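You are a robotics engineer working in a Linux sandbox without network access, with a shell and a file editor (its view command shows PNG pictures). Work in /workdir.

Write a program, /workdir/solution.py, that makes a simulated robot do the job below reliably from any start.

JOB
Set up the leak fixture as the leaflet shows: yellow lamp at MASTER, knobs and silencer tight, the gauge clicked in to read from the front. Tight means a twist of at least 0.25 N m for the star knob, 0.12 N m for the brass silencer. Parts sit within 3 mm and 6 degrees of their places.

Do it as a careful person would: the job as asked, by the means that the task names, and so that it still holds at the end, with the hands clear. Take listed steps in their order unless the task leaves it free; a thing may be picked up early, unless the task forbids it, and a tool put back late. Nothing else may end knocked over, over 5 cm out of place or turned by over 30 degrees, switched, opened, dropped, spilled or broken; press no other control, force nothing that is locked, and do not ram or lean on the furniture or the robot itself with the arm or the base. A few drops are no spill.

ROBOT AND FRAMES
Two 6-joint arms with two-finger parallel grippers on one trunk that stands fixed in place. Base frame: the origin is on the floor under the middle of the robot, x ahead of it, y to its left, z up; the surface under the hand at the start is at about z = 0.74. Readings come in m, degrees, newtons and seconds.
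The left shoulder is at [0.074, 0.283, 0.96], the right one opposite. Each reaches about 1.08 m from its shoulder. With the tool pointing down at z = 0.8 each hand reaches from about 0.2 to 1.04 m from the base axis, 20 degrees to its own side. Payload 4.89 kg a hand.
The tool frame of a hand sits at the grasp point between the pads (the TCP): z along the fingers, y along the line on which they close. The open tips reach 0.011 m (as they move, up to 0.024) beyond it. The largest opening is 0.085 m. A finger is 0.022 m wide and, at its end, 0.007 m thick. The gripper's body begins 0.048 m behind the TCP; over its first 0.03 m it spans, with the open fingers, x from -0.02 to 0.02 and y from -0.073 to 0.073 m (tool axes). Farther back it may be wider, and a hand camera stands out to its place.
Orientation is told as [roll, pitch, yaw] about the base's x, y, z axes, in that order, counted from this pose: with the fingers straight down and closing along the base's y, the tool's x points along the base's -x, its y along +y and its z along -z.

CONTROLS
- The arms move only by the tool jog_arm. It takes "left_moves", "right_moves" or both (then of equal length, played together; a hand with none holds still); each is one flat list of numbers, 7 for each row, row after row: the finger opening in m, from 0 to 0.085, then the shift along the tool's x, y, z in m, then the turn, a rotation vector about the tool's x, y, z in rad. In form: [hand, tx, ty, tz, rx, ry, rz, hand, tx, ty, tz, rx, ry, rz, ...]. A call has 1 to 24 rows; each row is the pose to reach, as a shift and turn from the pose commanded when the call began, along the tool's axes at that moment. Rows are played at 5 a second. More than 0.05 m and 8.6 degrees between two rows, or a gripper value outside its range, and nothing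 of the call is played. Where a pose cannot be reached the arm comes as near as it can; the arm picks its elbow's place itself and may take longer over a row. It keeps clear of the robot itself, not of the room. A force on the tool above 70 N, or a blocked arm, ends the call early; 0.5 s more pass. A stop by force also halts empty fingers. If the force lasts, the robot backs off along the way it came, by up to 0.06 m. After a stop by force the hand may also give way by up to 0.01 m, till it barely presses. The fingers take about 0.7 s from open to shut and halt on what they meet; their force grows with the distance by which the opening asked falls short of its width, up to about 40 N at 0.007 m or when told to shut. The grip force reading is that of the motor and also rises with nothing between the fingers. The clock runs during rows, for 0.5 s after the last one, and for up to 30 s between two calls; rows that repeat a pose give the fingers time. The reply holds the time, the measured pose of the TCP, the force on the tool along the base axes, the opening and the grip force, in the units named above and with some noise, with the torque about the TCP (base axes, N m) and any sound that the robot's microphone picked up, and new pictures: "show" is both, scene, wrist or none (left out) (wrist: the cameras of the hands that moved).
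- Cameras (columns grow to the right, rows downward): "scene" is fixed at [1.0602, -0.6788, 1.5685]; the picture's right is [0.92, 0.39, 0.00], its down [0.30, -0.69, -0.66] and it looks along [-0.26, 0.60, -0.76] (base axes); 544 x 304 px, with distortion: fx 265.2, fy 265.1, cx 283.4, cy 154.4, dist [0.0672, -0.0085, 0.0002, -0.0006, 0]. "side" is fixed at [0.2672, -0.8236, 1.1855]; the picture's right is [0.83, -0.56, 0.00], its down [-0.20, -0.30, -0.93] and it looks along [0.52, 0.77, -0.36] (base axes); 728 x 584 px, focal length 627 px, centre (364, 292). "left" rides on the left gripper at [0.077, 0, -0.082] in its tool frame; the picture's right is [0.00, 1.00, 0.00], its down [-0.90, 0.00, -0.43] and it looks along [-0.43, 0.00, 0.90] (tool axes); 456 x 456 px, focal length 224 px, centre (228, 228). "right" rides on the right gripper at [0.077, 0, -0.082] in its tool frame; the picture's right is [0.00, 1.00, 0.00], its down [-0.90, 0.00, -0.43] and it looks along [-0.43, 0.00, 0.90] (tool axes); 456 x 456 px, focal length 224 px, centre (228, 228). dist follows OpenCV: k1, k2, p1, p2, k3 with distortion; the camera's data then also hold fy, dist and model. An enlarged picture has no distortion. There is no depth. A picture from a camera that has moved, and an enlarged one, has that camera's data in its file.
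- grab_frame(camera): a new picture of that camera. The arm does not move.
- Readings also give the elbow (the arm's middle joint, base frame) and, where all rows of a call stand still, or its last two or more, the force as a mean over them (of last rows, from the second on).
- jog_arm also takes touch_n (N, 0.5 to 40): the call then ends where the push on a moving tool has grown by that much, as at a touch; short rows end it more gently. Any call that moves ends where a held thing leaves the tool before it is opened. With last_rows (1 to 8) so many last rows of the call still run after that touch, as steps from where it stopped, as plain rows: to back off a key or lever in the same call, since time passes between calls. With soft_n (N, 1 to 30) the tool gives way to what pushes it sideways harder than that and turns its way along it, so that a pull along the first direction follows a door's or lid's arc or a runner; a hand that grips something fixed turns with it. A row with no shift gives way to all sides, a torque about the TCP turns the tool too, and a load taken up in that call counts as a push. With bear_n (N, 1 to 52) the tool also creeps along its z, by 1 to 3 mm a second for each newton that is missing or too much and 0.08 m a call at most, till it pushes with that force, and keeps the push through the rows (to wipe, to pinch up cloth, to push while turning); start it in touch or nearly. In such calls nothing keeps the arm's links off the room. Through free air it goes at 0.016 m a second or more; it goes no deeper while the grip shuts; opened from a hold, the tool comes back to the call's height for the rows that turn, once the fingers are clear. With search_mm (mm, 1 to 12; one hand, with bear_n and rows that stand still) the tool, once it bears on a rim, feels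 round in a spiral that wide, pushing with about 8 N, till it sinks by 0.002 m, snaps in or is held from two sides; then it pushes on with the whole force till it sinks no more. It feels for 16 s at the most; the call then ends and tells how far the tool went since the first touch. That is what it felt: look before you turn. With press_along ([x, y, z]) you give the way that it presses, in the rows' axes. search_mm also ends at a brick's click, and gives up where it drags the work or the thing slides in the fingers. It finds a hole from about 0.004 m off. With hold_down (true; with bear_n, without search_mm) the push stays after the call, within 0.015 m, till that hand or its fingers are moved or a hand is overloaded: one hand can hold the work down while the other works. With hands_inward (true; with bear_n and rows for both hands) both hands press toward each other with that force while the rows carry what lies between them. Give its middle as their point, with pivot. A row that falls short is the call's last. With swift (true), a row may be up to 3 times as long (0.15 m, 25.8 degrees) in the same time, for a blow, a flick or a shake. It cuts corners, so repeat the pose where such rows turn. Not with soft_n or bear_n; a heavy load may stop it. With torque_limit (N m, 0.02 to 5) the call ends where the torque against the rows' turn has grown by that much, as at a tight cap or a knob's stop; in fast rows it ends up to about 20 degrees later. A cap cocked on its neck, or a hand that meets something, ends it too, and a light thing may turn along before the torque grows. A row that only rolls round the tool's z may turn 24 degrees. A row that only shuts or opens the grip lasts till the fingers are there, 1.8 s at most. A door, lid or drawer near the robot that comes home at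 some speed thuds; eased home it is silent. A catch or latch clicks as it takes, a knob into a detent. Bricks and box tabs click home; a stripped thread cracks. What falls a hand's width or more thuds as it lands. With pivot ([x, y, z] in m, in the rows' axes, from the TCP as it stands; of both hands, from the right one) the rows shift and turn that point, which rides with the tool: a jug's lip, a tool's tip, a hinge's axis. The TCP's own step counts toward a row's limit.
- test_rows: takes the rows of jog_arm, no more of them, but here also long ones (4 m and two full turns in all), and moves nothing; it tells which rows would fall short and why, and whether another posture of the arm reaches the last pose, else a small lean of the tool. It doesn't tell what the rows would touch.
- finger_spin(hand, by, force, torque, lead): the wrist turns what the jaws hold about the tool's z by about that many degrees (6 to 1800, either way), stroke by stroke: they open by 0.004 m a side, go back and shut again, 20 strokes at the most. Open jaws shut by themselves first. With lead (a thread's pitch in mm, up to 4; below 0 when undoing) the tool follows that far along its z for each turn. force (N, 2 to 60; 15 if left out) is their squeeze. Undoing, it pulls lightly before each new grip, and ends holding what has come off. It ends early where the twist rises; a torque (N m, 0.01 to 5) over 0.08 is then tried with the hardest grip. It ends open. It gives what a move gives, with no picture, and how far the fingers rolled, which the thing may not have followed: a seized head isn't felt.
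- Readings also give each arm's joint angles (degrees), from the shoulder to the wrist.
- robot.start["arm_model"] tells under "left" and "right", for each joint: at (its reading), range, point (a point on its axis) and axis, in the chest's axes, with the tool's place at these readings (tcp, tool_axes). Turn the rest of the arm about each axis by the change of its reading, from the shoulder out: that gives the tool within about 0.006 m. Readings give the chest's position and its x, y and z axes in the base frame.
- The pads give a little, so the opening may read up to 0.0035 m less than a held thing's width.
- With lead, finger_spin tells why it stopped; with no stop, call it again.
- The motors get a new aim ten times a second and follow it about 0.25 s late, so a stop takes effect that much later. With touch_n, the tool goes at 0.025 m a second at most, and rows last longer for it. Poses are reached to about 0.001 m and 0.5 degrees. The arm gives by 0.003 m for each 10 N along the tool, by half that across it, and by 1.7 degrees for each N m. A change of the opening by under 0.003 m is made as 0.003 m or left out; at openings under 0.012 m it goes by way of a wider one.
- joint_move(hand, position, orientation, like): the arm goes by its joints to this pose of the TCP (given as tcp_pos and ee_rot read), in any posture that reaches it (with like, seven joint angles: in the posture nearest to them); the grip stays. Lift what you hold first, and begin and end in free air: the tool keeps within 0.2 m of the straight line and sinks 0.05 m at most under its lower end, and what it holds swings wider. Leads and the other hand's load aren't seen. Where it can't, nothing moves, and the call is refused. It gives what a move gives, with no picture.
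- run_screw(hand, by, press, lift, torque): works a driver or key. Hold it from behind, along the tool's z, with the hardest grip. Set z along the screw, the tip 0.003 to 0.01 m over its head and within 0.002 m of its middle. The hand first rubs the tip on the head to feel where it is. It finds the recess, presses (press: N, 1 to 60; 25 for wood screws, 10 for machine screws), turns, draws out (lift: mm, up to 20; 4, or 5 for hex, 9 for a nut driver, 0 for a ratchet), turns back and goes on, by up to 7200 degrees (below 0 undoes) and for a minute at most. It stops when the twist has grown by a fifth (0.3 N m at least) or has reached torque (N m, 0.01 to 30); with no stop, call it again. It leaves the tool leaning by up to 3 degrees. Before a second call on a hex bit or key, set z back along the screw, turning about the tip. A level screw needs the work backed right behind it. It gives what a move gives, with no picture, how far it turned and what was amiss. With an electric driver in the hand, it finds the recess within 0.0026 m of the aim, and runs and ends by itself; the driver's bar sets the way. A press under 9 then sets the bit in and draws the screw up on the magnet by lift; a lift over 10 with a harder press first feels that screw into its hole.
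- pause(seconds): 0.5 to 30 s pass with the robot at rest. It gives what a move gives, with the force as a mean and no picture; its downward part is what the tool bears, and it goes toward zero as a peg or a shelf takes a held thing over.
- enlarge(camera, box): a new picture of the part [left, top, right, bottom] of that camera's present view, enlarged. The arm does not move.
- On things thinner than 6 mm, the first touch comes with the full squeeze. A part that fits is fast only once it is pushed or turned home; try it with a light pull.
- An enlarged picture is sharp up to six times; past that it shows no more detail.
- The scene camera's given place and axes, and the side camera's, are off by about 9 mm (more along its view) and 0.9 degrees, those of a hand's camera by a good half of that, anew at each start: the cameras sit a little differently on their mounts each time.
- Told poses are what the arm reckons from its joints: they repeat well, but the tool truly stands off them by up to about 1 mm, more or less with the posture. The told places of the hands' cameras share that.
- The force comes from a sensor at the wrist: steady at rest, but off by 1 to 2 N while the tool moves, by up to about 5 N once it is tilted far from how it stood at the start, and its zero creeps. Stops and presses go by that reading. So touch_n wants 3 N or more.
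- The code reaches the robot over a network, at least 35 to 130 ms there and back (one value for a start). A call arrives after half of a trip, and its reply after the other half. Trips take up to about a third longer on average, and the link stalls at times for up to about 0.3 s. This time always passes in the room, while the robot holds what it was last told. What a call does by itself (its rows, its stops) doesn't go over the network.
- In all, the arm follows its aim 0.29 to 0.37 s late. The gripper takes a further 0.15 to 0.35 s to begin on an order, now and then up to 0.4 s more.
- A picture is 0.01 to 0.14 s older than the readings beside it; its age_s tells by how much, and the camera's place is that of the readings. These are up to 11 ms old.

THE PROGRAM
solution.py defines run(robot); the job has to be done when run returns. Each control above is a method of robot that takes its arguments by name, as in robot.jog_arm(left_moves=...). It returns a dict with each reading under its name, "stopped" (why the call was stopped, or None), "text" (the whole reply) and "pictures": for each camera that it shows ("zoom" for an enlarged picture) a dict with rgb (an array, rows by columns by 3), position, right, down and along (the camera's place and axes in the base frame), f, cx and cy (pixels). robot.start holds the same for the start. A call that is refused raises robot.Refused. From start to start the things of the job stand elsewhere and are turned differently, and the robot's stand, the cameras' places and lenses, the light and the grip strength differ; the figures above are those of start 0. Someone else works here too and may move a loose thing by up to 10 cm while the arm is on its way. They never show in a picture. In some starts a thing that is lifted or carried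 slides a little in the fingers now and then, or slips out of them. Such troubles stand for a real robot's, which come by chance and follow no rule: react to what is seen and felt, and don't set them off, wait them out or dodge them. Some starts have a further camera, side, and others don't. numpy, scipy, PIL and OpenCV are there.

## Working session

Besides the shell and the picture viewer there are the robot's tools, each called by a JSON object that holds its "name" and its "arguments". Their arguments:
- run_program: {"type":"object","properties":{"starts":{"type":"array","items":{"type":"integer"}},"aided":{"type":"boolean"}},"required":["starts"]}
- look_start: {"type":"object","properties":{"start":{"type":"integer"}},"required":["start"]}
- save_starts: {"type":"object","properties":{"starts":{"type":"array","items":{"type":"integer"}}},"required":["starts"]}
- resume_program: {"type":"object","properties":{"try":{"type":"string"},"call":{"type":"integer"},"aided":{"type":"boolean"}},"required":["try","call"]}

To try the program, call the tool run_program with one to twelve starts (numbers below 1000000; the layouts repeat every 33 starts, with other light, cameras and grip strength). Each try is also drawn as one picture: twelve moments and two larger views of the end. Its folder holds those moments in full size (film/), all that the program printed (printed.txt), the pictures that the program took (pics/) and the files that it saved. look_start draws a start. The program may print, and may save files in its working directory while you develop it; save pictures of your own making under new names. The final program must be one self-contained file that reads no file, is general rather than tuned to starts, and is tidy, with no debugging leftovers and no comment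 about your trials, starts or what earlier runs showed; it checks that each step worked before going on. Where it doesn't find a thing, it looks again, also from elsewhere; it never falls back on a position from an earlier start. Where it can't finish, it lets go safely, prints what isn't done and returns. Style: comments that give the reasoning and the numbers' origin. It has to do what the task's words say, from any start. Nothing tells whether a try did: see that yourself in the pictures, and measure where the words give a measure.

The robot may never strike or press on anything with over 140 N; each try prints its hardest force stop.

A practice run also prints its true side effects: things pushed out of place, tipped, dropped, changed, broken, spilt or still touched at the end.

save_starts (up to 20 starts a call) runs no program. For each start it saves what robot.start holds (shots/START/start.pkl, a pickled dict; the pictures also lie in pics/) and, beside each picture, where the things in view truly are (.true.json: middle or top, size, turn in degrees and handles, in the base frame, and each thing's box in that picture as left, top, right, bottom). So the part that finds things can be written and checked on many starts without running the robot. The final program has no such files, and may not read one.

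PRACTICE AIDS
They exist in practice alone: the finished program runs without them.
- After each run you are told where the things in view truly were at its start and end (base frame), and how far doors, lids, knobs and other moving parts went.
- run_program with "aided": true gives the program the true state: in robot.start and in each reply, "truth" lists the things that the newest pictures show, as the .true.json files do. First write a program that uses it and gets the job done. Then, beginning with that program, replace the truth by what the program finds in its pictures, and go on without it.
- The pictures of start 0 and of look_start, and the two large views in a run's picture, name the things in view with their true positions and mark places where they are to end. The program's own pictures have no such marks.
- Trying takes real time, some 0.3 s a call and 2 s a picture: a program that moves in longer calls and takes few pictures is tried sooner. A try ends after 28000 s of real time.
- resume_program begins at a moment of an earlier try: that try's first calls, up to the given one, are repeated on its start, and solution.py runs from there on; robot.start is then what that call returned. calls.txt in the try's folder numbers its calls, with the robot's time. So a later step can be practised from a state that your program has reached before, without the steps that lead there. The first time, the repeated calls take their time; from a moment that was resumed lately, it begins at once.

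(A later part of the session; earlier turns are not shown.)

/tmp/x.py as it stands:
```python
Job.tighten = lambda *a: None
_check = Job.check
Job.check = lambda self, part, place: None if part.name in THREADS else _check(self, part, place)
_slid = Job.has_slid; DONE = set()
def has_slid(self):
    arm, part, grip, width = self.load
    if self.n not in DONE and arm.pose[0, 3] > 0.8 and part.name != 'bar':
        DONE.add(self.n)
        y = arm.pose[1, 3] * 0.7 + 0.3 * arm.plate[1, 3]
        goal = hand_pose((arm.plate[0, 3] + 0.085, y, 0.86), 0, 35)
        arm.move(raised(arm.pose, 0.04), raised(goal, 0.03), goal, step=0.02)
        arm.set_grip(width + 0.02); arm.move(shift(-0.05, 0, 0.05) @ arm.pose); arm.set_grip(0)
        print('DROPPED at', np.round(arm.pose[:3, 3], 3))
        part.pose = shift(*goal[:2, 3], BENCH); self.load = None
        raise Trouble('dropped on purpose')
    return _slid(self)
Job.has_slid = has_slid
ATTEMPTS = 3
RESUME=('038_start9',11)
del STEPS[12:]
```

{"name": "resume_program", "arguments": {"try": "038_start9", "call": 402, "aided": true}}

```text
start 9: the program ran to its end; ended at 2354 s after 637 calls; force stops 0; side effects: none; picture: runs/039_start9/film.png
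truly, at the start (base frame, m): nylon nest middle [0.554, 0.196, 0.755], turned 98.0 degrees; seal ring middle [0.625, -0.307, 0.754], turned -95.0 degrees; master marker lamp middle [0.726, -0.077, 0.753], turned -73.0 degrees; test bell middle [0.688, 0.408, 0.758], turned 87.0 degrees; nylon nest middle [0.584, -0.008, 0.755], turned 53.0 degrees; seal ring middle [0.618, -0.396, 0.754], turned -95.0 degrees; marker lamp middle [0.74, 0.03, 0.753], turned 114.0 degrees; test bell middle [0.791, 0.232, 0.758], turned 0.0 degrees; clamp bar middle [0.648, -0.238, 0.747], turned 0.0 degrees; star knob middle [0.707, -0.394, 0.752], turned -120.0 degrees; star knob middle [0.815, -0.323, 0.752], turned 67.0 degrees; pressure gauge middle [1.018, 0.39, 0.761], turned -39.0 degrees; brass silencer middle [0.921, 0.227, 0.773], turned -85.0 degrees; fittings holder middle [0.918, 0.263, 0.75], turned -85.0 degrees; seal rest middle [0.621, -0.351, 0.746], turned -95.0 degrees
truly, at the end (base frame, m): nylon nest middle [0.89, -0.005, 0.77], turned 93.0 degrees; seal ring middle [0.89, -0.005, 0.776], turned -76.0 degrees; master marker lamp middle [0.891, -0.005, 0.787], turned -62.0 degrees; test bell middle [0.89, -0.005, 0.797], turned 39.0 degrees; nylon nest middle [0.89, -0.095, 0.77], turned 71.0 degrees; seal ring middle [0.889, -0.095, 0.776], turned -109.0 degrees; marker lamp middle [0.89, -0.095, 0.787], turned 126.0 degrees; test bell middle [0.889, -0.094, 0.797], turned -25.0 degrees; clamp bar middle [0.891, -0.05, 0.822], turned 90.0 degrees; star knob middle [0.97, -0.117, 0.758], turned -111.0 degrees; star knob middle [0.89, -0.162, 0.847], turned -37.0 degrees; pressure gauge middle [0.963, 0.03, 0.761], turned -91.0 degrees; brass silencer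 middle [0.921, 0.227, 0.773], turned -85.0 degrees; seal rest middle [0.621, -0.351, 0.746], turned -95.0 degrees
5 2.5] M=[0.05 0.11 0.02] stop=stopped in row 11 (left hand): the force on the tool changed by as much as was asked; the  heard=None
[2116.5] pushed [  0. -41.   0.] [  0.5 -29.2] 
[2126.7] hunt gauge [0.9424 0.0193 0.765 ] [0.966 0.032 0.765] 0 
[2132.9] examine gauge [0.9 0.  0.8] 1.05 80.24 0.37 [array([0.964, 0.03 , 0.765]), array([0.96 , 0.032, 0.765])] | truth-believed [19.1 -0.7  0.5] yaw -91.0 tilt 90
[2132.9] hunt gauge [0.9424 0.0193 0.765 ] None 0 
[2141.2] hunt gauge [0.88  0.15  0.765] None 0 
[2151.1] hunt gauge [ 0.88  -0.15   0.765] None 0 
[2160.4] hunt gauge [0.6   0.15  0.765] None 0 
[2168.8] hunt gauge [ 0.6   -0.15   0.765] [ 0.618 -0.312  0.765] 0 
[2172.9] hunt gauge [ 0.6   -0.15   0.765] [ 0.612 -0.38   0.765] 0 
[2180.6] examine gauge [ 0.6 -0.4  0.8] -2.51 79.04 0.32 [array([ 0.612, -0.384,  0.765]), array([ 0.614, -0.39 ,  0. | truth-believed [358.  419.8   0.6] yaw -91.0 tilt 90
[2180.6] hunt gauge [ 0.6   -0.15   0.765] None 0 
[2192.7] hunt gauge [0.88  0.45  0.765] None 0 
[2200.9] hunt gauge [ 0.88  -0.45   0.765] None 0 
[2207.4] hunt gauge [0.6   0.45  0.765] None 0 
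[2212.0] hunt gauge [ 0.6   -0.45   0.765] None 0 
[2221.4] hunt gauge [0.9424 0.0193 0.765 ] [0.968 0.036 0.765] 40 
[2228.2] examine gauge [0.9 0.  0.8] -1.43 88.62 0.44 [array([0.964, 0.03 , 0.765]), array([0.966, 0.03 , 0.765])] | truth-believed [21.4 -1.1  0.1] yaw -91.0 tilt 90
[2228.2] hunt gauge [0.9424 0.0193 0.765 ] None 40 
[2236.6] hunt gauge [0.88  0.15  0.765] None 40 
[2246.4] hunt gauge [ 0.88  -0.15   0.765] None 40 
[2255.5] hunt gauge [0.6   0.15  0.765] None 40 
[2264.2] hunt gauge [ 0.6   -0.15   0.765] [ 0.612 -0.38   0.765] 40 
[2273.4] hunt gauge [ 0.6   -0.15   0.765] [ 0.618 -0.308  0.765] 40 
[2283.3] examine gauge [ 0.6 -0.3  0.8] 15.46 70.79 0.30 [array([ 0.616, -0.32 ,  0.765]), array([ 0.624, -0.318,  0. | truth-believed [358.7 343.8 -10.5] yaw -91.0 tilt 90
[2283.3] hunt gauge [ 0.6   -0.15   0.765] None 40 
[2296.5] hunt gauge [0.88  0.45  0.765] None 40 
[2304.8] hunt gauge [ 0.88  -0.45   0.765] None 40 
[2312.3] hunt gauge [0.6   0.45  0.765] None 40 
[2318.9] hunt gauge [ 0.6   -0.45   0.765] None 40 
[2328.6] hunt gauge [0.9424 0.0193 0.765 ] [0.96  0.032 0.765] -40 
[2337.4] examine gauge [0.9 0.  0.8] -1.95 90.84 0.52 [array([0.968, 0.032, 0.765]), array([0.952, 0.046, 0.765])] | truth-believed [21.2 -1.3 -0.3] yaw -91.0 tilt 90
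gauge: there is no room to grip it
Stopped: the gauge could not be fitted. Not done: gauge
```

```bash
cd /workdir; dev/odd2 runs/039_start9 | head -60; grep -n "pushed\|hunt" runs/039_start9/printed.txt | head -30 | cut -c1-160
```

```text
#### runs/039_start9
[836.0] ===== gauge 175 
DROPPED at [0.924 0.075 0.91 ]
[903.0] examine gauge 178.54 80.78 0.35 |  [20.1 -2.2  0.4] yaw -97.0 tilt 90
[955.5] examine gauge [ 0.6 -0.4  0.8] -30.39 78.50 0.33 |  [360.3 473.7   0.6] yaw -97.0 tilt 90
[992.3] examine gauge -8.72 79.63 0.50 |  [19.6 -3.4  0.5] yaw -97.0 tilt 90
[1084.0] examine gauge [1.  0.1 0.8] 0.10 89.60 0.54 |  [ 0.1 -1.2  0. ] yaw -97.0 tilt 90
[1116.1] examine gauge -5.71 72.04 0.36 |  [18.  -3.2  1.3] yaw -97.0 tilt 90
[1165.7] examine gauge [ 0.6 -0.3  0.8] -100.70 109.16 0.18 |  [347.4 391.9 -11.3] yaw -97.0 tilt 90
[1179.5] examine gauge [ 0.6 -0.4  0.8] -73.09 101.45 0.13 |  [362.8 445.3  -3.6] yaw -97.0 tilt 90
[1215.2] examine gauge -9.40 79.50 0.52 |  [19.8 -3.5  0.6] yaw -97.0 tilt 90
[1257.8] examine gauge 176.97 82.39 0.37 |  [20.5 -1.5  0.3] yaw -96.0 tilt 90
[1307.5] examine gauge [ 0.6 -0.3  0.8] 174.95 78.94 0.30 |  [355.5 395.7   0.6] yaw -96.0 tilt 90
[1321.2] examine gauge [ 0.6 -0.4  0.8] -26.79 79.36 0.33 |  [361.  468.9   0.5] yaw -96.0 tilt 90
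[1357.6] examine gauge [1.  0.1 0.8] -1.21 89.50 0.65 |  [ 0.2 -0.5  0. ] yaw -96.0 tilt 90
[1396.8] examine gauge -129.39 71.98 0.37 |  [16.8 -2.   1.3] yaw -97.0 tilt 90
[1449.7] examine gauge [ 0.6 -0.4  0.8] -27.66 79.35 0.31 |  [359.1 448.8   0.5] yaw -97.0 tilt 90
[1485.3] examine gauge -11.35 86.29 0.49 |  [21.1 -3.9  0.1] yaw -97.0 tilt 90
[1545.4] examine gauge [ 0.6 -0.3  0.8] 10.90 71.17 0.31 |  [360.1 373.1 -12.4] yaw -97.0 tilt 90
[1586.8] examine gauge 168.92 88.16 0.55 |  [20.7 -3.7  0. ] yaw -97.0 tilt 90
[1623.1] examine gauge [1.  0.1 0.8] -6.72 89.11 0.51 |  [-0.1 -1.3  0. ] yaw -96.0 tilt 90
[1666.6] examine gauge [1.  0.  0.8] 179.64 88.58 0.48 |  [-0. -1.  0.] yaw -89.0 tilt 90
[1713.3] examine gauge [ 0.6 -0.4  0.8] -31.34 78.67 0.30 |  [358.2 437.7   0.6] yaw -89.0 tilt 90
[1760.8] examine gauge -179.05 87.20 0.47 |  [20.9 -0.8  0.1] yaw -89.0 tilt 90
[1815.3] examine gauge [ 0.6 -0.3  0.8] 89.09 96.91 0.27 |  [333.3 376.2  -2.3] yaw -89.0 tilt 90
[1869.0] examine gauge 0.19 90.31 0.51 |  [21.  -1.1 -0.1] yaw -89.0 tilt 90
[1902.7] examine gauge [1.  0.  0.8] -2.17 88.56 0.46 |  [ 0.3 -1.1  0. ] yaw -90.0 tilt 90
[1950.0] examine gauge [ 0.6 -0.4  0.8] -30.27 79.15 0.33 |  [358.  428.4   0.6] yaw -90.0 tilt 90
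[1997.3] examine gauge -6.59 84.90 0.47 |  [20.9 -0.7  0.2] yaw -90.0 tilt 90
[2096.1] examine gauge -0.11 89.93 0.52 |  [21.  -0.7  0. ] yaw -90.0 tilt 90
[2132.9] examine gauge 1.05 80.24 0.37 |  [19.1 -0.7  0.5] yaw -91.0 tilt 90
[2180.6] examine gauge [ 0.6 -0.4  0.8] -2.51 79.04 0.32 |  [358.  419.8   0.6] yaw -91.0 tilt 90
[2228.2] examine gauge -1.43 88.62 0.44 |  [21.4 -1.1  0.1] yaw -91.0 tilt 90
[2283.3] examine gauge [ 0.6 -0.3  0.8] 15.46 70.79 0.30 |  [358.7 343.8 -10.5] yaw -91.0 tilt 90
[2337.4] examine gauge -1.95 90.84 0.52 |  [21.2 -1.3 -0.3] yaw -91.0 tilt 90
gauge: there is no room to grip it
Stopped: the gauge could not be fitted. Not done: gauge
9:[893.9] hunt gauge [0.9756 0.0743 0.765 ] [0.962 0.086 0.765] 0 
11:[903.0] hunt gauge [0.9756 0.0743 0.765 ] None 0 
12:[911.3] hunt gauge [0.88  0.15  0.765] None 0 
13:[921.6] hunt gauge [ 0.88  -0.15   0.765] None 0 
14:[930.6] hunt gauge [0.6   0.15  0.765] None 0 
15:[935.5] hunt gauge [0.88  0.45  0.765] None 0 
16:[944.0] hunt gauge [ 0.6   -0.15   0.765] [ 0.618 -0.31   0.765] 0 
17:[947.9] hunt gauge [ 0.6   -0.15   0.765] [ 0.61  -0.378  0.765] 0 
19:[955.5] hunt gauge [ 0.6   -0.15   0.765] None 0 
20:[965.8] hunt gauge [0.6   0.45  0.765] None 0 
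21:[972.3] hunt gauge [ 0.88  -0.45   0.765] None 0 
22:[976.4] hunt gauge [ 0.6   -0.45   0.765] None 0 
23:[985.4] hunt gauge [0.9756 0.0743 0.765 ] [0.962 0.088 0.765] 40 
25:[992.3] hunt gauge [0.9756 0.0743 0.765 ] None 40 
26:[1000.5] hunt gauge [0.88  0.15  0.765] None 40 
27:[1010.4] hunt gauge [ 0.88  -0.15   0.765] None 40 
28:[1019.5] hunt gauge [0.6   0.15  0.765] None 40 
29:[1024.4] hunt gauge [0.88  0.45  0.765] None 40 
30:[1032.7] hunt gauge [ 0.6   -0.15   0.765] [ 0.612 -0.38   0.765] 40 
31:[1041.9] hunt gauge [ 0.6   -0.15   0.765] [ 0.618 -0.308  0.765] 40 
32:[1046.8] hunt gauge [ 0.6   -0.15   0.765] None 40 
33:[1053.9] hunt gauge [0.6   0.45  0.765] None 40 
34:[1061.4] hunt gauge [ 0.88  -0.45   0.765] None 40 
35:[1065.5] hunt gauge [ 0.6   -0.45   0.765] None 40 
36:[1075.1] hunt gauge [0.9756 0.0743 0.765 ] [0.962 0.088 0.765] -40 
39:[1104.9] pushed [  0. -41.   0.] [  0.7 -35.6] 
40:[1110.1] hunt gauge [0.9654 0.0602 0.765 ] [0.964 0.07  0.765] 0 
42:[1116.1] hunt gauge [0.9654 0.0602 0.765 ] None 0 
43:[1124.4] hunt gauge [0.88  0.15  0.765] None 0 
44:[1134.2] hunt gauge [ 0.88  -0.15   0.765] None 0 
```

View /workdir/runs/039_start9/film.png

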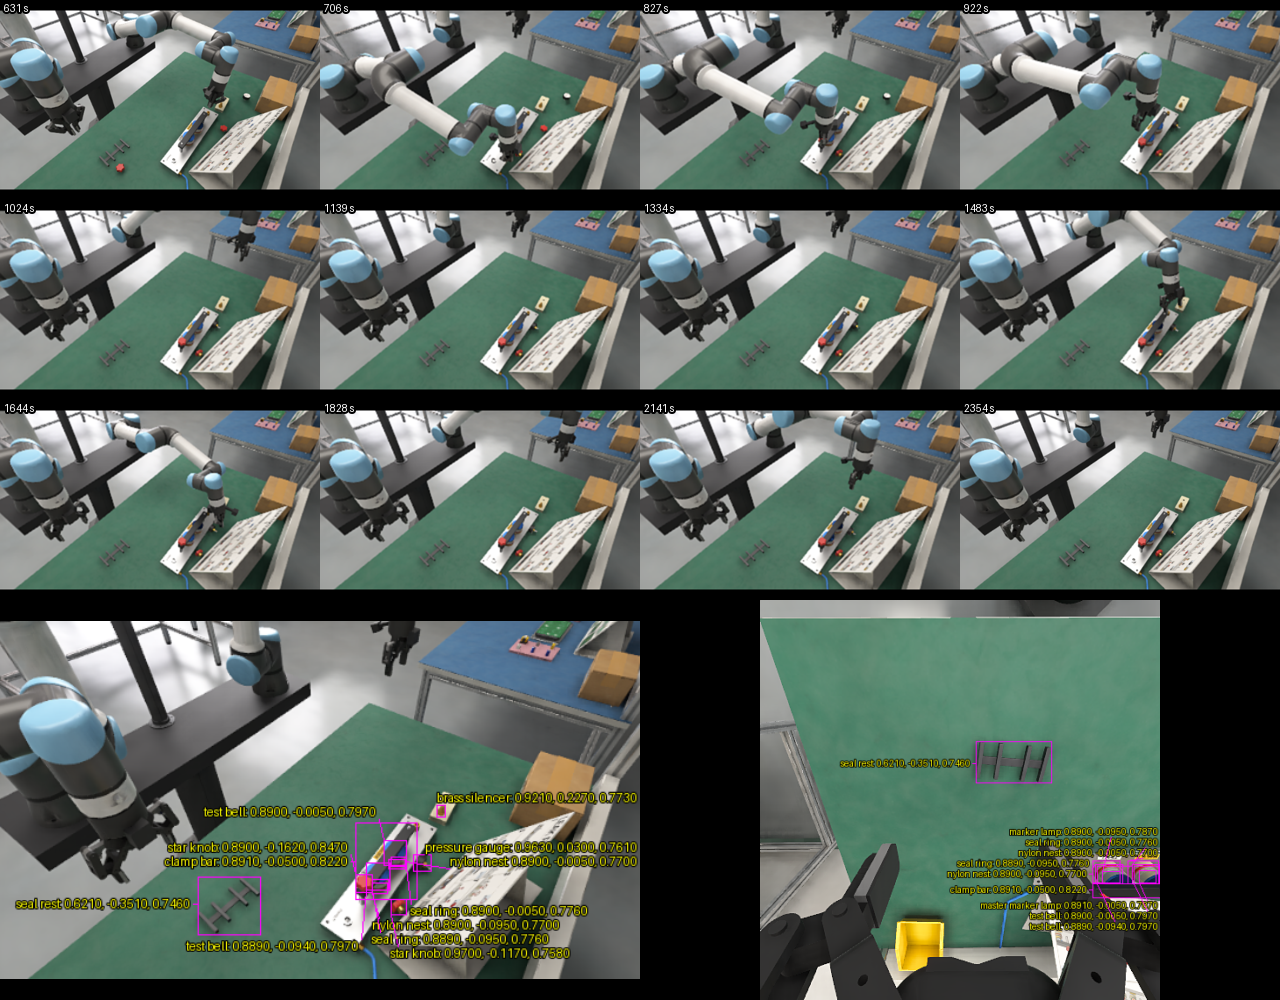

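```bash
cd /workdir/dev; echo "ATTEMPTS = 5" > /tmp/x.py; ./mk /tmp/x.py
```

```text
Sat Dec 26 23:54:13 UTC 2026
```

{"name": "run_program", "arguments": {"starts": [8,12,14,16], "aided": true}}

```text
start 8: the program ran to its end; ended at 1206 s after 596 calls; force stops 0; side effects: none; picture: runs/040_start8/film.png
truly, at the start (base frame, m): nylon nest middle [0.615, 0.299, 0.755], turned 39.0 degrees; seal ring middle [0.75, -0.287, 0.754], turned -106.0 degrees; master marker lamp middle [0.775, -0.137, 0.753], turned 164.0 degrees; test bell middle [1.009, 0.349, 0.758], turned -158.0 degrees; nylon nest middle [0.766, 0.155, 0.755], turned -22.0 degrees; seal ring middle [0.726, -0.374, 0.754], turned -106.0 degrees; marker lamp middle [0.782, -0.007, 0.753], turned -14.0 degrees; test bell middle [0.766, 0.359, 0.758], turned 95.0 degrees; clamp bar middle [0.693, -0.103, 0.747], turned 82.0 degrees; star knob middle [0.781, -0.455, 0.752], turned -119.0 degrees; star knob middle [1.002, -0.422, 0.752], turned -122.0 degrees; pressure gauge middle [0.928, 0.368, 0.761], turned -108.0 degrees; brass silencer middle [0.886, 0.225, 0.773], turned -104.0 degrees; seal rest middle [0.738, -0.331, 0.746], turned -106.0 degrees
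truly, at the end (base frame, m): nylon nest middle [0.89, -0.006, 0.77], turned -9.0 degrees; seal ring middle [0.89, -0.005, 0.776], turned -73.0 degrees; master marker lamp middle [0.89, -0.006, 0.787], turned -178.0 degrees; test bell middle [0.89, -0.095, 0.797], turned -168.0 degrees; nylon nest middle [0.89, -0.095, 0.77], turned -3.0 degrees; seal ring middle [0.89, -0.095, 0.776], turned -121.0 degrees; marker lamp middle [0.89, -0.096, 0.787], turned 4.0 degrees; test bell middle [0.89, -0.005, 0.797], turned 53.0 degrees; clamp bar middle [0.89, -0.05, 0.822], turned 90.0 degrees; star knob middle [0.89, -0.162, 0.841], turned 50.0 degrees; star knob middle [0.89, 0.062, 0.841], turned 79.0 degrees; pressure gauge middle [0.89, 0.125, 0.791], turned -90.0 degrees; brass silencer middle [0.89, -0.225, 0.787], turned -32.0 degrees; seal rest middle [0.738, -0.331, 0.746], turned -106.0 degrees
ruth-believed [-0.1 -0.1  0. ] yaw -104.0 tilt 0
[1018.9] in hand silencer [-0.3  0.3 -0.1] 0.40 0.97 0.54 | truth-believed [-0.5  0.5  0.4] yaw -126.0 tilt 1
   [1024.1] left p=[6.597e+02 1.000e-01 7.713e+02] w=21.3 gf=32.5 F=[-0.2 -0.1  1.2] M=[-0.02 -0.05  0.  ] stop=stopped in row 8 (left hand): the force on the tool changed by as much as was asked; the c heard=None
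[1041.7] inspect silencer [0.6598 0.0003 0.7399] [0.6602 0.0001 0.74  ] -6.42 0.00 1.00 | truth-believed [0.3 0.8 0.1] yaw -126.0 tilt 0
[1041.7] leg 6.65 right 23.58 0.00 False 
[1045.5] hover silencer [0.2 0.5 0. ] 0.27 1.00 1.00 | truth-believed [-0.2  0.9  0. ] yaw -126.0 tilt 0
[1062.9] in hand silencer [ 0.9 -0.2 -0.8] 1.16 0.99 1.40 | truth-believed [ 0.3 -0.8 -0.8] yaw -31.0 tilt 0
[1065.3] in hand silencer [ 0.   0.2 -0.3] 0.12 0.97 0.21 | truth-believed [-0.3 -1.   0.3] yaw -30.0 tilt 2
   [1070.0] right p=[ 889.9 -225.1  804.6] w=21.7 gf=32.8 F=[-0.4 -0.1  0. ] M=[ 0.09 -0.08  0.02] stop=stopped in row 5 (right hand): the force on the tool changed by as much as was asked; the  heard=None
[1070.0] above its depth 0.22 
[1070.0] above its depth 0.22 
   [1074.5] right p=[ 889.9 -225.   804.4] w=21.7 gf=32.7 F=[-1.1 -1.2 -1.2] M=[ 0.19 -0.08  0.04] stop=stopped in row 5 (right hand): the force on the tool changed by as much as was asked; the  heard=None
[1074.5] pull True 0.00 
[1079.1] turning right 20.00 312 96 
[1093.4] stroke 976.80 96.12 0.08 None 
[1100.9] stroke 880.48 95.66 0.05 None 
[1108.6] stroke 784.62 95.96 0.04 None 
[1116.1] stroke 688.63 95.96 0.05 None 
[1123.9] stroke 592.48 96.06 0.02 None 
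[1131.6] stroke 496.29 95.79 0.08 None 
[1139.0] stroke 400.26 95.89 0.05 None 
[1146.5] stroke 304.14 95.62 0.05 None 
[1154.0] stroke 208.32 95.89 0.07 None 
[1163.5] stroke 112.19 96.16 0.06 None 
   [1171.8] right p=[ 888.6 -227.9  802. ] w=21.3 gf=17.4 F=[-0.6 -0.3 -1. ] M=[ 0.16 -0.08 -0.16] stop=stopped in row 11 (right hand): the torque grew by the amount asked; the commanded pose is heard=None
[1171.8] stroke 15.97 64.36 -0.16 stopped in row 11 (right hand): the torque grew by the amoun 
[1176.4] creep 66.16 0.15 
[1177.8] creep 69.06 0.15 
[1179.2] creep 71.76 0.19 
[1180.7] creep 74.86 0.22 
[1182.1] creep 77.96 0.07 
[1183.5] creep 80.96 0.19 
[1184.9] creep 83.79 0.28 
[1186.3] creep 86.82 0.29 
[1187.7] creep 89.82 0.28 
[1194.6] check silencer [-0.2  1.5 -0.5] [ 0.7 -0.6 27.4] 0.72 0 1.62 | truth-believed [-1.   0.6 -0.5] yaw -32.0 tilt 0
The fixture is set up.

start 12: the program ran to its end; ended at 1116 s after 566 calls; force stops 0; side effects: none; picture: runs/040_start12/film.png
truly, at the start (base frame, m): nylon nest middle [0.643, 0.144, 0.755], turned -173.0 degrees; seal ring middle [0.706, -0.269, 0.754], turned -94.0 degrees; master marker lamp middle [0.745, 0.06, 0.753], turned -67.0 degrees; test bell middle [0.7, 0.339, 0.758], turned -99.0 degrees; nylon nest middle [0.679, 0.228, 0.755], turned 100.0 degrees; seal ring middle [0.7, -0.359, 0.754], turned -94.0 degrees; marker lamp middle [0.771, 0.167, 0.753], turned 30.0 degrees; test bell middle [0.765, 0.461, 0.758], turned 0.0 degrees; clamp bar middle [0.643, -0.13, 0.747], turned 166.0 degrees; star knob middle [0.786, -0.313, 0.752], turned -97.0 degrees; star knob middle [0.904, -0.225, 0.752], turned -94.0 degrees; pressure gauge middle [0.869, 0.503, 0.761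], turned 165.0 degrees; brass silencer middle [0.896, 0.353, 0.773], turned -84.0 degrees; seal rest middle [0.703, -0.314, 0.746], turned -94.0 degrees
truly, at the end (base frame, m): nylon nest middle [0.89, 0.005, 0.77], turned 163.0 degrees; seal ring middle [0.891, 0.095, 0.776], turned -70.0 degrees; master marker lamp middle [0.89, 0.095, 0.787], turned -85.0 degrees; test bell middle [0.891, 0.005, 0.797], turned -130.0 degrees; nylon nest middle [0.89, 0.095, 0.77], turned 64.0 degrees; seal ring middle [0.89, 0.006, 0.776], turned -24.0 degrees; marker lamp middle [0.89, 0.005, 0.787], turned 12.0 degrees; test bell middle [0.89, 0.096, 0.797], turned -42.0 degrees; clamp bar middle [0.89, 0.049, 0.822], turned 90.0 degrees; star knob middle [0.89, -0.062, 0.841], turned 73.0 degrees; star knob middle [0.89, 0.162, 0.841], turned 99.0 degrees; pressure gauge middle [0.89, 0.225, 0.791], turned -90.0 degrees; brass silencer middle [0.89, -0.125, 0.787], turned -17.0 degrees; seal rest middle [0.703, -0.314, 0.746], turned -94.0 degrees; fittings holder middle [0.892, 0.389, 0.75], turned -84.0 degrees
 1.03 | truth-believed [ 0.1 -0.1  0.1] yaw -113.0 tilt 0
[928.0] in hand silencer [ 0.3  0.1 -0.4] 0.22 1.00 0.29 | truth-believed [ 0.  -0.1 -0.1] yaw -113.0 tilt 0
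   [933.3] left p=[ 6.603e+02 -2.000e-01  7.719e+02] w=21.5 gf=30.9 F=[0.6 0.7 0. ] M=[-0.13  0.07  0.  ] stop=stopped in row 8 (left hand): the force on the tool changed by as much as was asked; the c heard=None
[950.7] inspect silencer [0.6597 0.0002 0.7398] [ 0.6613 -0.0006  0.74  ] 6.36 0.00 1.00 | truth-believed [ 0.3 -0.2  0.2] yaw -113.0 tilt 0
[950.7] leg 6.61 right 24.36 0.00 False 
[954.4] hover silencer [-0.   0.2  0. ] -0.18 1.00 1.00 | truth-believed [-1.3  0.6  0. ] yaw -113.0 tilt 0
[969.8] in hand silencer [-0.  -0.3 -0.7] 0.90 0.97 0.97 | truth-believed [-0.   0.2 -0.5] yaw -16.0 tilt 0
[972.1] in hand silencer [-0.3  0.2  0. ] 0.30 0.99 0.32 | truth-believed [-0.3  0.1  0.5] yaw -17.0 tilt 1
   [975.4] right p=[ 890.4 -125.1  803.8] w=20.9 gf=30.8 F=[-0.1 -0.6  0.4] M=[0.08 0.05 0.05] stop=stopped in row 5 (right hand): the force on the tool changed by as much as was asked; the  heard=None
[975.4] above its depth -0.39 
[975.4] above its depth -0.39 
   [979.8] right p=[ 890.4 -125.2  803.6] w=20.9 gf=30.8 F=[-0.1 -0.3 -1.2] M=[-0.01  0.09  0.02] stop=stopped in row 5 (right hand): the force on the tool changed by as much as was asked; the  heard=None
[979.8] pull True 0.00 
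[984.3] turning right 10.00 312 84 
[998.4] stroke 976.80 83.84 0.04 None 
[1005.8] stroke 892.96 84.24 0.04 None 
[1013.2] stroke 808.42 83.76 0.05 None 
[1020.4] stroke 724.57 84.22 0.05 None 
[1027.5] stroke 640.75 84.02 0.03 None 
[1035.0] stroke 556.63 84.06 0.05 None 
[1042.1] stroke 472.57 84.06 0.06 None 
[1049.1] stroke 388.41 84.12 0.07 None 
[1056.6] stroke 304.09 84.37 0.05 None 
[1063.7] stroke 220.12 84.36 0.05 None 
[1072.7] stroke 135.56 84.19 0.07 None 
[1081.6] stroke 51.36 83.92 0.13 None 
   [1088.4] right p=[ 891.3 -126.5  801.5] w=21.2 gf=30.6 F=[ 1.1 -0.3 -0.2] M=[ 0.04  0.14 -0.06] stop=stopped in row 3 (right hand): the torque grew by the amount asked; the commanded pose is  heard=None
[1088.4] stroke -32.78 7.44 -0.06 stopped in row 3 (right hand): the torque grew by the amount 
[1092.9] creep 9.94 0.19 
[1094.3] creep 13.04 0.22 
[1095.7] creep 15.84 0.20 
[1097.0] creep 18.64 0.27 
[1098.4] creep 21.86 0.30 
[1099.8] creep 24.76 0.24 
[1105.5] check silencer [-0.2  0.9  1.9] [-0.1 -0.2 44.1] 0.72 0 0.29 | truth-believed [-0.7  0.5 -0.5] yaw -17.0 tilt 0
The fixture is set up.

start 14: the program ran to its end; ended at 1171 s after 591 calls; force stops 0; side effects: none; picture: runs/040_start14/film.png
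truly, at the start (base frame, m): nylon nest middle [0.742, 0.21, 0.755], turned -109.0 degrees; seal ring middle [0.68, -0.291, 0.754], turned -113.0 degrees; master marker lamp middle [0.787, -0.121, 0.753], turned -93.0 degrees; test bell middle [0.792, 0.397, 0.758], turned 79.0 degrees; nylon nest middle [0.595, 0.295, 0.755], turned 31.0 degrees; seal ring middle [0.645, -0.374, 0.754], turned -113.0 degrees; marker lamp middle [0.759, -0.013, 0.753], turned 73.0 degrees; test bell middle [1.071, 0.263, 0.758], turned -80.0 degrees; clamp bar middle [0.651, -0.085, 0.747], turned 66.0 degrees; star knob middle [0.87, -0.292, 0.752], turned -65.0 degrees; star knob middle [0.785, -0.266, 0.752], turned -91.0 degrees; pressure gauge middle [1.015, 0.446, 0.761], turned -29.0 degrees; brass silencer middle [0.938, 0.273, 0.773], turned -63.0 degrees; seal rest middle [0.663, -0.332, 0.746], turned -113.0 degrees
truly, at the end (base frame, m): nylon nest middle [0.89, -0.045, 0.77], turned -100.0 degrees; seal ring middle [0.891, 0.045, 0.776], turned -71.0 degrees; master marker lamp middle [0.889, 0.045, 0.787], turned -105.0 degrees; test bell middle [0.89, 0.045, 0.797], turned 37.0 degrees; nylon nest middle [0.89, 0.045, 0.77], turned -11.0 degrees; seal ring middle [0.889, -0.045, 0.776], turned -55.0 degrees; marker lamp middle [0.889, -0.046, 0.787], turned 97.0 degrees; test bell middle [0.889, -0.045, 0.797], turned -74.0 degrees; clamp bar middle [0.89, 0.0, 0.822], turned 90.0 degrees; star knob middle [0.89, -0.112, 0.841], turned 94.0 degrees; star knob middle [0.89, 0.112, 0.841], turned 101.0 degrees; pressure gauge middle [0.89, 0.175, 0.791], turned -89.0 degrees; brass silencer middle [0.89, -0.175, 0.787], turned 38.0 degrees; seal rest middle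 [0.663, -0.332, 0.746], turned -113.0 degrees
0] above its depth -0.74 
[981.0] above its depth -0.74 
[987.2] pull False 11.90 
silencer: the thread did not take
   [999.9] right p=[659.3  -2.8 771.7] w=20.9 gf=39.9 F=[ 0.4  0.4 -1. ] M=[-0.07  0.01  0.02] stop=stopped in row 23 (right hand): the force on the tool changed by as much as was asked; the heard=None
[1009.0] inspect silencer [ 0.6596 -0.0007  0.7393] [ 0.6603 -0.001   0.74  ] 8.30 0.00 0.88 | truth-believed [ 1.4 -0.4  0.7] yaw -51.0 tilt 0
[1009.0] leg 6.97 right 26.30 0.00 False 
[1012.7] hover silencer [0.2 0.2 0. ] -0.22 1.00 0.88 | truth-believed [0.7 0.  0. ] yaw -51.0 tilt 0
[1028.0] in hand silencer [-1.3  0.  -1.5] 0.43 1.00 1.45 | truth-believed [ 0.5 -0.2 -1. ] yaw 38.0 tilt 1
[1030.3] in hand silencer [-0.1  0.3 -0.2] 0.59 1.00 0.18 | truth-believed [ 2.3 -1.2  0.8] yaw 37.0 tilt 0
   [1034.8] right p=[ 889.7 -174.9  804. ] w=20.9 gf=40.0 F=[-3.6 -1.3 -0.5] M=[-0.03  0.    0.01] stop=stopped in row 6 (right hand): the force on the tool changed by as much as was asked; the  heard=None
[1034.8] above its depth -1.18 
[1034.8] above its depth -1.18 
   [1039.2] right p=[ 889.4 -175.   803.7] w=20.9 gf=39.7 F=[-0.1  0.7 -1.8] M=[-0.05  0.1   0.  ] stop=stopped in row 6 (right hand): the force on the tool changed by as much as was asked; the  heard=None
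[1039.2] pull True 0.00 
[1043.6] turning right 10.00 132 84 
[1056.4] stroke 976.80 83.73 0.04 None 
[1063.8] stroke 893.04 84.09 0.03 None 
[1070.6] stroke 808.99 84.44 0.04 None 
[1077.2] stroke 725.05 84.17 0.04 None 
[1084.0] stroke 641.37 83.94 0.02 None 
[1090.9] stroke 557.43 84.39 0.03 None 
[1098.5] stroke 473.54 84.24 0.04 None 
[1105.2] stroke 389.30 83.96 0.04 None 
[1111.8] stroke 305.37 84.09 0.05 None 
[1118.5] stroke 221.27 83.99 0.05 None 
[1126.6] stroke 137.28 84.14 0.04 None 
[1134.7] stroke 53.16 83.99 0.10 None 
   [1141.1] right p=[ 890.9 -176.1  801.5] w=20.9 gf=40.1 F=[-0.9  0.3 -1.2] M=[-0.13 -0.08 -0.15] stop=stopped in row 3 (right hand): the torque grew by the amount asked; the commanded pose is  heard=None
[1141.1] stroke -30.83 5.07 -0.15 stopped in row 3 (right hand): the torque grew by the amount 
[1145.5] creep 7.27 0.14 
[1146.8] creep 10.47 0.19 
[1148.1] creep 13.17 0.21 
[1149.4] creep 16.47 0.10 
[1150.8] creep 18.97 0.30 
[1152.1] creep 21.89 0.38 
[1153.4] creep 25.11 0.40 
[1154.7] creep 27.91 0.41 
[1160.3] check silencer [-0.8 -0.7  1.1] [-0.  -0.  36.7] 0.70 0 0.97 | truth-believed [ 0.3 -0.3 -0.7] yaw 38.0 tilt 0
The fixture is set up.

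start 16: the program ran to its end; ended at 470 s after 213 calls; force stops 0; side effects: none; picture: runs/040_start16/film.png
truly, at the start (base frame, m): nylon nest middle [0.789, 0.228, 0.755], turned 103.0 degrees; seal ring middle [0.75, -0.234, 0.754], turned -91.0 degrees; master marker lamp middle [0.783, 0.019, 0.753], turned -147.0 degrees; test bell middle [0.772, 0.367, 0.758], turned -104.0 degrees; nylon nest middle [0.675, 0.216, 0.755], turned -172.0 degrees; seal ring middle [0.748, -0.324, 0.754], turned -91.0 degrees; marker lamp middle [0.784, 0.106, 0.753], turned 16.0 degrees; test bell middle [0.654, 0.395, 0.758], turned -37.0 degrees; clamp bar middle [0.672, 0.037, 0.747], turned -116.0 degrees; star knob middle [0.834, -0.319, 0.752], turned -63.0 degrees; star knob middle [0.833, -0.216, 0.752], turned -87.0 degrees; pressure gauge middle [0.982, 0.43, 0.767], turned -38.0 degrees; brass silencer middle [0.962, 0.369, 0.773], turned -108.0 degrees; seal rest middle [0.749, -0.279, 0.746], turned -91.0 degrees
truly, at the end (base frame, m): nylon nest middle [0.89, 0.095, 0.77], turned 60.0 degrees; seal ring middle [0.75, -0.234, 0.754], turned -91.0 degrees; master marker lamp middle [0.783, 0.019, 0.753], turned -147.0 degrees; test bell middle [0.772, 0.367, 0.758], turned -104.0 degrees; nylon nest middle [0.89, 0.005, 0.77], turned 161.0 degrees; seal ring middle [0.88, -0.003, 0.78], turned -51.0 degrees; marker lamp middle [0.784, 0.106, 0.753], turned 16.0 degrees; test bell middle [0.654, 0.395, 0.758], turned -37.0 degrees; clamp bar middle [0.672, 0.037, 0.747], turned -116.0 degrees; star knob middle [0.834, -0.319, 0.752], turned -63.0 degrees; star knob middle [0.833, -0.216, 0.752], turned -87.0 degrees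; pressure gauge middle [0.982, 0.43, 0.767], turned -38.0 degrees; brass silencer middle [0.962, 0.369, 0.773], turned -108.0 degrees; seal rest middle [0.749, -0.279, 0.746], turned -91.0 degrees
02 2.000e-01 8.078e+02] w=52.2 gf=0.2 F=[ 0.  -1.1 -0.7] M=[ 0.2  -0.04  0.01] stop=stopped in row 12 (left hand): the force on the tool changed by as much as was asked; the  heard=None
[255.2] pressed -7.32 
[258.9] check ring [-0.1 -2.5  1.3] [-1.1 -4.9  0. ] 0.20 0 4.02 | truth-believed [-8.5 -4.4  3.5] yaw -55.0 tilt 34
[268.4] examine ring [ 0.9 -0.   0.8] 4.80 34.01 0.95 [array([0.896     , 0.02      , 0.77646503]), array([ 0.884  | truth-believed [ 1.1  1.7 -0.1] yaw -55.0 tilt 34
ring: it does not sit in its place
[280.6] check ring [ 0.7 -2.3  1.7] [-1.3 -6.1  0.1] 0.17 0 4.77 | truth-believed [-8.5 -4.4  3.5] yaw -55.0 tilt 34
[284.4] inspect ring [0.8885 0.0034 0.774 ] [ 0.8927 -0.0013  0.74  ] -0.00 0.00 0.35 | truth-believed [-8.5 -4.4  3.5] yaw -55.0 tilt 34
[287.6] hunt ring [0.8885 0.0034 0.765 ] [0.89  0.    0.765] 0 
[306.6] examine ring [ 0.9 -0.   0.8] -171.13 34.59 0.90 [array([ 0.902, -0.014,  0.765]), array([0.896, 0.014, 0.765 | truth-believed [-0.7  1.1 -0.4] yaw -55.0 tilt 34
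[306.6] leg 11.83 left -97.19 28.23 False 
[328.8] hover ring [-1.5 -0.7  0. ] 0.10 0.77 0.82 | truth-believed [-0.7  1.1 -0.4] yaw -55.0 tilt 34
[336.5] holds 0.00 5.00 31.50 
ring: the fingers did not close on it
[343.5] check ring [-4.   0.9  0.6] [-1.7 -2.9  0. ] 0.09 0 4.40 | truth-believed [-7.5 -5.4  4.5] yaw -54.0 tilt 35
[357.0] hunt ring [ 0.8792 -0.0028  0.765 ] [0.894 0.    0.765] 0 
[366.3] examine ring [ 0.9 -0.   0.8] -164.61 34.84 0.89 [array([ 0.906, -0.016,  0.765]), array([0.896, 0.014, 0.765 | truth-believed [-0.4  0.9  0.6] yaw -54.0 tilt 35
[366.3] leg 11.75 left -26.78 52.61 False 
[389.4] hover ring [-1.6 -0.2  0. ] -0.29 0.85 0.90 | truth-believed [-0.4  0.9  0.6] yaw -54.0 tilt 35
[397.1] holds 0.00 5.00 31.20 
ring: the fingers did not close on it
[403.5] check ring [-1.1 -3.8  0.6] [-0.4 -3.2  0. ] 0.25 0 4.39 | truth-believed [-9.5 -4.4  3.5] yaw -57.0 tilt 34
[417.3] hunt ring [ 0.8798 -0.003   0.765 ] [0.89  0.    0.765] 0 
[426.6] examine ring [ 0.9 -0.   0.8] 4.60 34.52 0.92 [array([ 0.9  , -0.016,  0.765]), array([0.894, 0.012, 0.765 | truth-believed [-0.1  1.5 -0.3] yaw -57.0 tilt 34
[426.6] leg 11.84 left -101.43 28.15 False 
[449.5] hover ring [-1.4 -0.5  0. ] 0.06 0.83 0.85 | truth-believed [-0.1  1.5 -0.3] yaw -57.0 tilt 34
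[457.4] holds 0.00 5.00 31.60 
ring: the fingers did not close on it
Stopped: the ring could not be fitted. Not done: ring, ring, yellow lamp, black lamp, bell, bell, bar, knob, knob, gauge, silencer
```

```bash
cd /workdir; sed -n '/STATE 2 /,/ring: it does not sit/p' runs/040_start16/printed.txt | cut -c1-230; dev/odd runs/040_start8 runs/040_start12 runs/040_start14 | grep -v "creep\|plate\|turning"; ls runs/040_start16/pics | sed -n 30,70p; cat runs/040_start16/calls.txt | sed -n 85,135p | cut -c1-200
```

```text
STATE 2 call 79
[167.9] inspect ring [ 0.748 -0.324  0.752] [ 0.7471 -0.3248  0.752 ] -0.00 0.00 0.88 | truth-believed [ 0.  -0.  -0.5] yaw -91.0 tilt 0
[167.9] leg 10.11 right -18.00 30.00 False 
[173.0] hover ring [ 0.5 -0.5  0. ] 0.00 1.00 0.98 | truth-believed [ 0.9  0.8 -0.5] yaw -91.0 tilt 0
[192.2] in hand ring [-0.3  1.1  1.5] 3.78 0.99 2.78 | truth-believed [0.  1.5 1.2] yaw -55.0 tilt 4
[194.6] in hand ring [-0.3  0.   0.3] 0.62 1.00 0.28 | truth-believed [-0.3  0.1 -0.2] yaw -53.0 tilt 1
   [198.7] right p=[875.9  25.3 810.9] w=0.0 gf=31.1 F=[0.6 1.6 1.4] M=[-0.22  0.14 -0.03] stop=stopped in row 4 (right hand): the held thing left the tool; the commanded pose is now the heard=None
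[198.7] above its depth -2.39 
[198.7] holds 0.00 5.00 31.10 
ring: it slipped out of the fingers
[202.0] holds 0.00 5.00 30.60 
[208.4] check ring [-2.2 -0.5  5.3] [  1.9 -13.5  -0.1] 0.99 0 5.87 | truth-believed [-3.  -0.1  5.8] yaw -60.0 tilt 14
[223.5] inspect ring [0.8893 0.0038 0.74  ] [0.8982 0.0036 0.752 ] -0.00 0.00 0.29 | truth-believed [-2.3  0.2 40.5] yaw -60.0 tilt 14
[227.0] hunt ring [0.8893 0.0038 0.765 ] [0.896 0.004 0.765] 0 
[236.3] examine ring [0.9 0.  0.8] -0.24 13.55 0.91 [array([0.916, 0.034, 0.765]), array([ 0.896, -0.004,  0.765 | truth-believed [1.3 1.3 0.6] yaw -60.0 tilt 14
   [252.5] left p=[8.931e+02 2.000e-01 8.078e+02] w=52.2 gf=0.2 F=[ 0.  -1.1 -0.7] M=[ 0.2  -0.04  0.01] stop=stopped in row 12 (left hand): the force on the tool changed by as much as was asked; the  heard=None
[255.2] pressed -7.32 
[258.9] check ring [-0.1 -2.5  1.3] [-1.1 -4.9  0. ] 0.20 0 4.02 | truth-believed [-8.5 -4.4  3.5] yaw -55.0 tilt 34
[268.4] examine ring [ 0.9 -0.   0.8] 4.80 34.01 0.95 [array([0.896     , 0.02      , 0.77646503]), array([ 0.884  | truth-believed [ 1.1  1.7 -0.1] yaw -55.0 tilt 34
ring: it does not sit in its place
#### runs/040_start8
[155.8] in hand nest [-0.4 -1.2  2.2] 0.41 0.83 1.63 | truth-believed [-1.  -1.5  0.6] yaw -4.0 tilt 0
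[343.7] check black lamp [-0.6 -1.1  1.7] [-0.4  1.1  0. ] 0.56 0 0.92 | truth-believed [-0.8 -0.4 -0.5] yaw 4.0 tilt 0
   [418.1] left p=[766.4 170.2 798.1] w=0.0 gf=22.7 F=[-0.9 -0.5  7.8] M=[0.01 0.31 0.  ] stop=stopped in row 21 (left hand): the held thing left the tool; the commanded pose is now the heard=None
bell: stopped in row 21 (left hand): the held thing left the tool; the commanded pose is now the measured one
[419.0] holds 0.00 58.00 23.60
[435.8] inspect bell [0.7684 0.1707 0.74  ] [0.773  0.1689 0.74  ] -0.00 0.00 0.06 | truth-believed [14.6 -1.7  0. ] yaw -170.0 tilt 0
[449.4] hunt bell [0.7684 0.1707 0.765 ] [0.786 0.17  0.765] 0
[533.3] in hand bar [ 0.7 -0.2  0.5] 0.79 0.75 1.51 | truth-believed [-0.2  0.4  0.4] yaw 90.0 tilt 0
   [566.5] right p=[ 908.  -351.2  795.7] w=0.0 gf=26.2 F=[-0.2 -1.2 -0.6] M=[ 0.16 -0.02  0.09] stop=stopped in row 8 (right hand): the held thing left the tool; the commanded pose is now the heard=N
knob: stopped in row 8 (right hand): the held thing left the tool; the commanded pose is now the measured one
[569.5] holds 0.00 37.00 26.30
[575.5] moved knob [ 0.9098 -0.3513  0.74  ] [ 0.968 -0.4    0.74 ] 0.00 1.03
[792.0] in hand knob [-0.3 -0.7 -4.9] 0.73 0.87 4.22 | truth-believed [-0.7 -0.  -7.5] yaw -69.0 tilt 1
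[998.2] leg 12.66 left -1.44 0.00 True
The fixture is set up.
#### runs/040_start12
[447.7] in hand bar [-0.4  0.6 -2.1] 0.48 0.58 4.06 | truth-believed [-0.1 -0.6  0.1] yaw 91.0 tilt 0
[477.7] leg 12.19 right 2.36 0.00 True
[881.7] in hand gauge [ 0.9  0.5 -1.5] 0.61 0.75 1.62 | truth-believed [ 0.5 -0.2 -0.8] yaw -90.0 tilt 0
[905.8] leg 12.62 left 5.60 0.00 True
The fixture is set up.
#### runs/040_start14
[131.3] hover nest [0. 0. 0.] 0.00 1.00 0.00 | truth-believed [-86.1 -29.4   0.2] yaw -106.0 tilt 0
nest: it is not where it was seen
[137.1] moved nest [0.7411 0.2104 0.74  ] [0.654 0.18  0.74 ] 0.00 1.05
[476.9] in hand bar [-0.5 -0.2 -1.4] 0.48 0.86 2.73 | truth-believed [0.4 0.9 0. ] yaw 90.0 tilt 0
[909.7] leg 13.12 left -3.67 0.00 True
[987.2] pull False 11.90
silencer: the thread did not take
The fixture is set up.
028_right.png
031_right.json
031_right.png
034_right.json
034_right.png
036_right.json
036_right.png
039_right.json
039_right.png
041_right.json
041_right.png
046_left.json
046_left.png
047_zoom.json
047_zoom.png
049_zoom.json
049_zoom.png
058_zoom.json
058_zoom.png
070_zoom.json
070_zoom.png
072_left.json
072_left.png
073_zoom.json
073_zoom.png
076_zoom.json
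076_zoom.png
086_zoom.json
086_zoom.png
099_zoom.json
099_zoom.png
104_right.json
104_right.png
105_zoom.json
105_zoom.png
108_zoom.json
108_zoom.png
118_zoom.json
118_zoom.png
120_zoom.json
120_zoom.png
85 173.0 s jog_arm
86 173.1 s enlarge
87 174.6 s jog_arm
88 175.9 s jog_arm
89 178.5 s jog_arm
90 180.2 s jog_arm
91 182.3 s jog_arm
92 187.7 s jog_arm
93 192.2 s jog_arm
94 192.3 s enlarge
95 194.6 s jog_arm
96 194.7 s enlarge
97 196.2 s jog_arm
98 197.5 s jog_arm
99 198.7 s jog_arm
100 202.0 s jog_arm
101 203.3 s jog_arm
102 204.9 s jog_arm
103 208.4 s jog_arm
104 208.5 s enlarge
105 214.3 s jog_arm
106 216.0 s jog_arm
107 221.4 s jog_arm
108 223.5 s jog_arm
109 223.6 s grab_frame
110 223.7 s enlarge
111 227.0 s jog_arm
112 227.1 s grab_frame
113 231.3 s jog_arm
114 231.4 s grab_frame
115 231.5 s enlarge
116 236.3 s jog_arm
117 236.4 s grab_frame
118 236.5 s enlarge
119 246.9 s jog_arm
120 248.3 s jog_arm
121 249.6 s jog_arm
122 252.5 s jog_arm
123 254.1 s jog_arm
124 255.2 s jog_arm
125 256.5 s jog_arm
126 258.9 s jog_arm
127 258.9 s enlarge
128 263.5 s jog_arm
129 263.6 s grab_frame
130 263.7 s enlarge
131 268.4 s jog_arm
132 268.5 s grab_frame
133 268.6 s enlarge
134 276.6 s jog_arm
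135 278.1 s jog_arm
```

```bash
cd /workdir; cat dev/mont.py; ls runs/040_start16/pics | grep png | sed -n 22,60p | tr '\n' ' '; sed -n '/ring: it does not sit/,$p' runs/040_start16/printed.txt | cut -c1-200 | head -30
```

```text
import cv2, numpy as np, sys, pickle
def mont(ims, cols):
    h=max(i.shape[0] for i in ims); w=max(i.shape[1] for i in ims)
    rows=(len(ims)+cols-1)//cols
    o=np.zeros((rows*h,cols*w,3),np.uint8)
    for k,i in enumerate(ims):
        o[k//cols*h:k//cols*h+i.shape[0],k%cols*w:k%cols*w+i.shape[1]]=i
    return o
if __name__=='__main__':
    ims=[]
    for s in range(20):
        d=pickle.load(open(f'shots/{s}/start.pkl','rb'))
        print(s,list(d['pictures'].keys()),d['left_tcp_pos'],d['right_tcp_pos'],d['chest position'],d['pictures']['scene']['position'],d['pictures']['scene']['rgb'].shape,d['pictures']['left']['rgb'].shape,d['pictures']['left']['f'])
        im=d['pictures']['scene']['rgb'][:,:,::-1].copy()
        cv2.putText(im,str(s),(5,20),0,0.7,(0,255,255),2)
        ims.append(im)
    cv2.imwrite('/tmp/m1.png',mont(ims[:12],3))
    cv2.imwrite('/tmp/m2.png',mont(ims[12:],3))
047_zoom.png 049_zoom.png 058_zoom.png 070_zoom.png 072_left.png 073_zoom.png 076_zoom.png 086_zoom.png 099_zoom.png 104_right.png 105_zoom.png 108_zoom.png 118_zoom.png 120_zoom.png 129_zoom.png 135_left.png 136_zoom.png 139_left.png 141_left.png 142_zoom.png 144_left.png 145_zoom.png 155_zoom.png 158_left.png 159_zoom.png 161_left.png 162_zoom.png 167_zoom.png 169_left.png 170_zoom.png 172_left.png 178_right.png 179_zoom.png 181_right.png 182_zoom.png 188_zoom.png 197_zoom.png 203_right.png 205_right.png ring: it does not sit in its place
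[280.6] check ring [ 0.7 -2.3  1.7] [-1.3 -6.1  0.1] 0.17 0 4.77 | truth-believed [-8.5 -4.4  3.5] yaw -55.0 tilt 34
[284.4] inspect ring [0.8885 0.0034 0.774 ] [ 0.8927 -0.0013  0.74  ] -0.00 0.00 0.35 | truth-believed [-8.5 -4.4  3.5] yaw -55.0 tilt 34
[287.6] hunt ring [0.8885 0.0034 0.765 ] [0.89  0.    0.765] 0 
[306.6] examine ring [ 0.9 -0.   0.8] -171.13 34.59 0.90 [array([ 0.902, -0.014,  0.765]), array([0.896, 0.014, 0.765 | truth-believed [-0.7  1.1 -0.4] yaw -55.0 tilt 34
[306.6] leg 11.83 left -97.19 28.23 False 
[328.8] hover ring [-1.5 -0.7  0. ] 0.10 0.77 0.82 | truth-believed [-0.7  1.1 -0.4] yaw -55.0 tilt 34
[336.5] holds 0.00 5.00 31.50 
ring: the fingers did not close on it
[343.5] check ring [-4.   0.9  0.6] [-1.7 -2.9  0. ] 0.09 0 4.40 | truth-believed [-7.5 -5.4  4.5] yaw -54.0 tilt 35
[357.0] hunt ring [ 0.8792 -0.0028  0.765 ] [0.894 0.    0.765] 0 
[366.3] examine ring [ 0.9 -0.   0.8] -164.61 34.84 0.89 [array([ 0.906, -0.016,  0.765]), array([0.896, 0.014, 0.765 | truth-believed [-0.4  0.9  0.6] yaw -54.0 tilt 35
[366.3] leg 11.75 left -26.78 52.61 False 
[389.4] hover ring [-1.6 -0.2  0. ] -0.29 0.85 0.90 | truth-believed [-0.4  0.9  0.6] yaw -54.0 tilt 35
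[397.1] holds 0.00 5.00 31.20 
ring: the fingers did not close on it
[403.5] check ring [-1.1 -3.8  0.6] [-0.4 -3.2  0. ] 0.25 0 4.39 | truth-believed [-9.5 -4.4  3.5] yaw -57.0 tilt 34
[417.3] hunt ring [ 0.8798 -0.003   0.765 ] [0.89  0.    0.765] 0 
[426.6] examine ring [ 0.9 -0.   0.8] 4.60 34.52 0.92 [array([ 0.9  , -0.016,  0.765]), array([0.894, 0.012, 0.765 | truth-believed [-0.1  1.5 -0.3] yaw -57.0 tilt 34
[426.6] leg 11.84 left -101.43 28.15 False 
[449.5] hover ring [-1.4 -0.5  0. ] 0.06 0.83 0.85 | truth-believed [-0.1  1.5 -0.3] yaw -57.0 tilt 34
[457.4] holds 0.00 5.00 31.60 
ring: the fingers did not close on it
Stopped: the ring could not be fitted. Not done: ring, ring, yellow lamp, black lamp, bell, bell, bar, knob, knob, gauge, silencer
```

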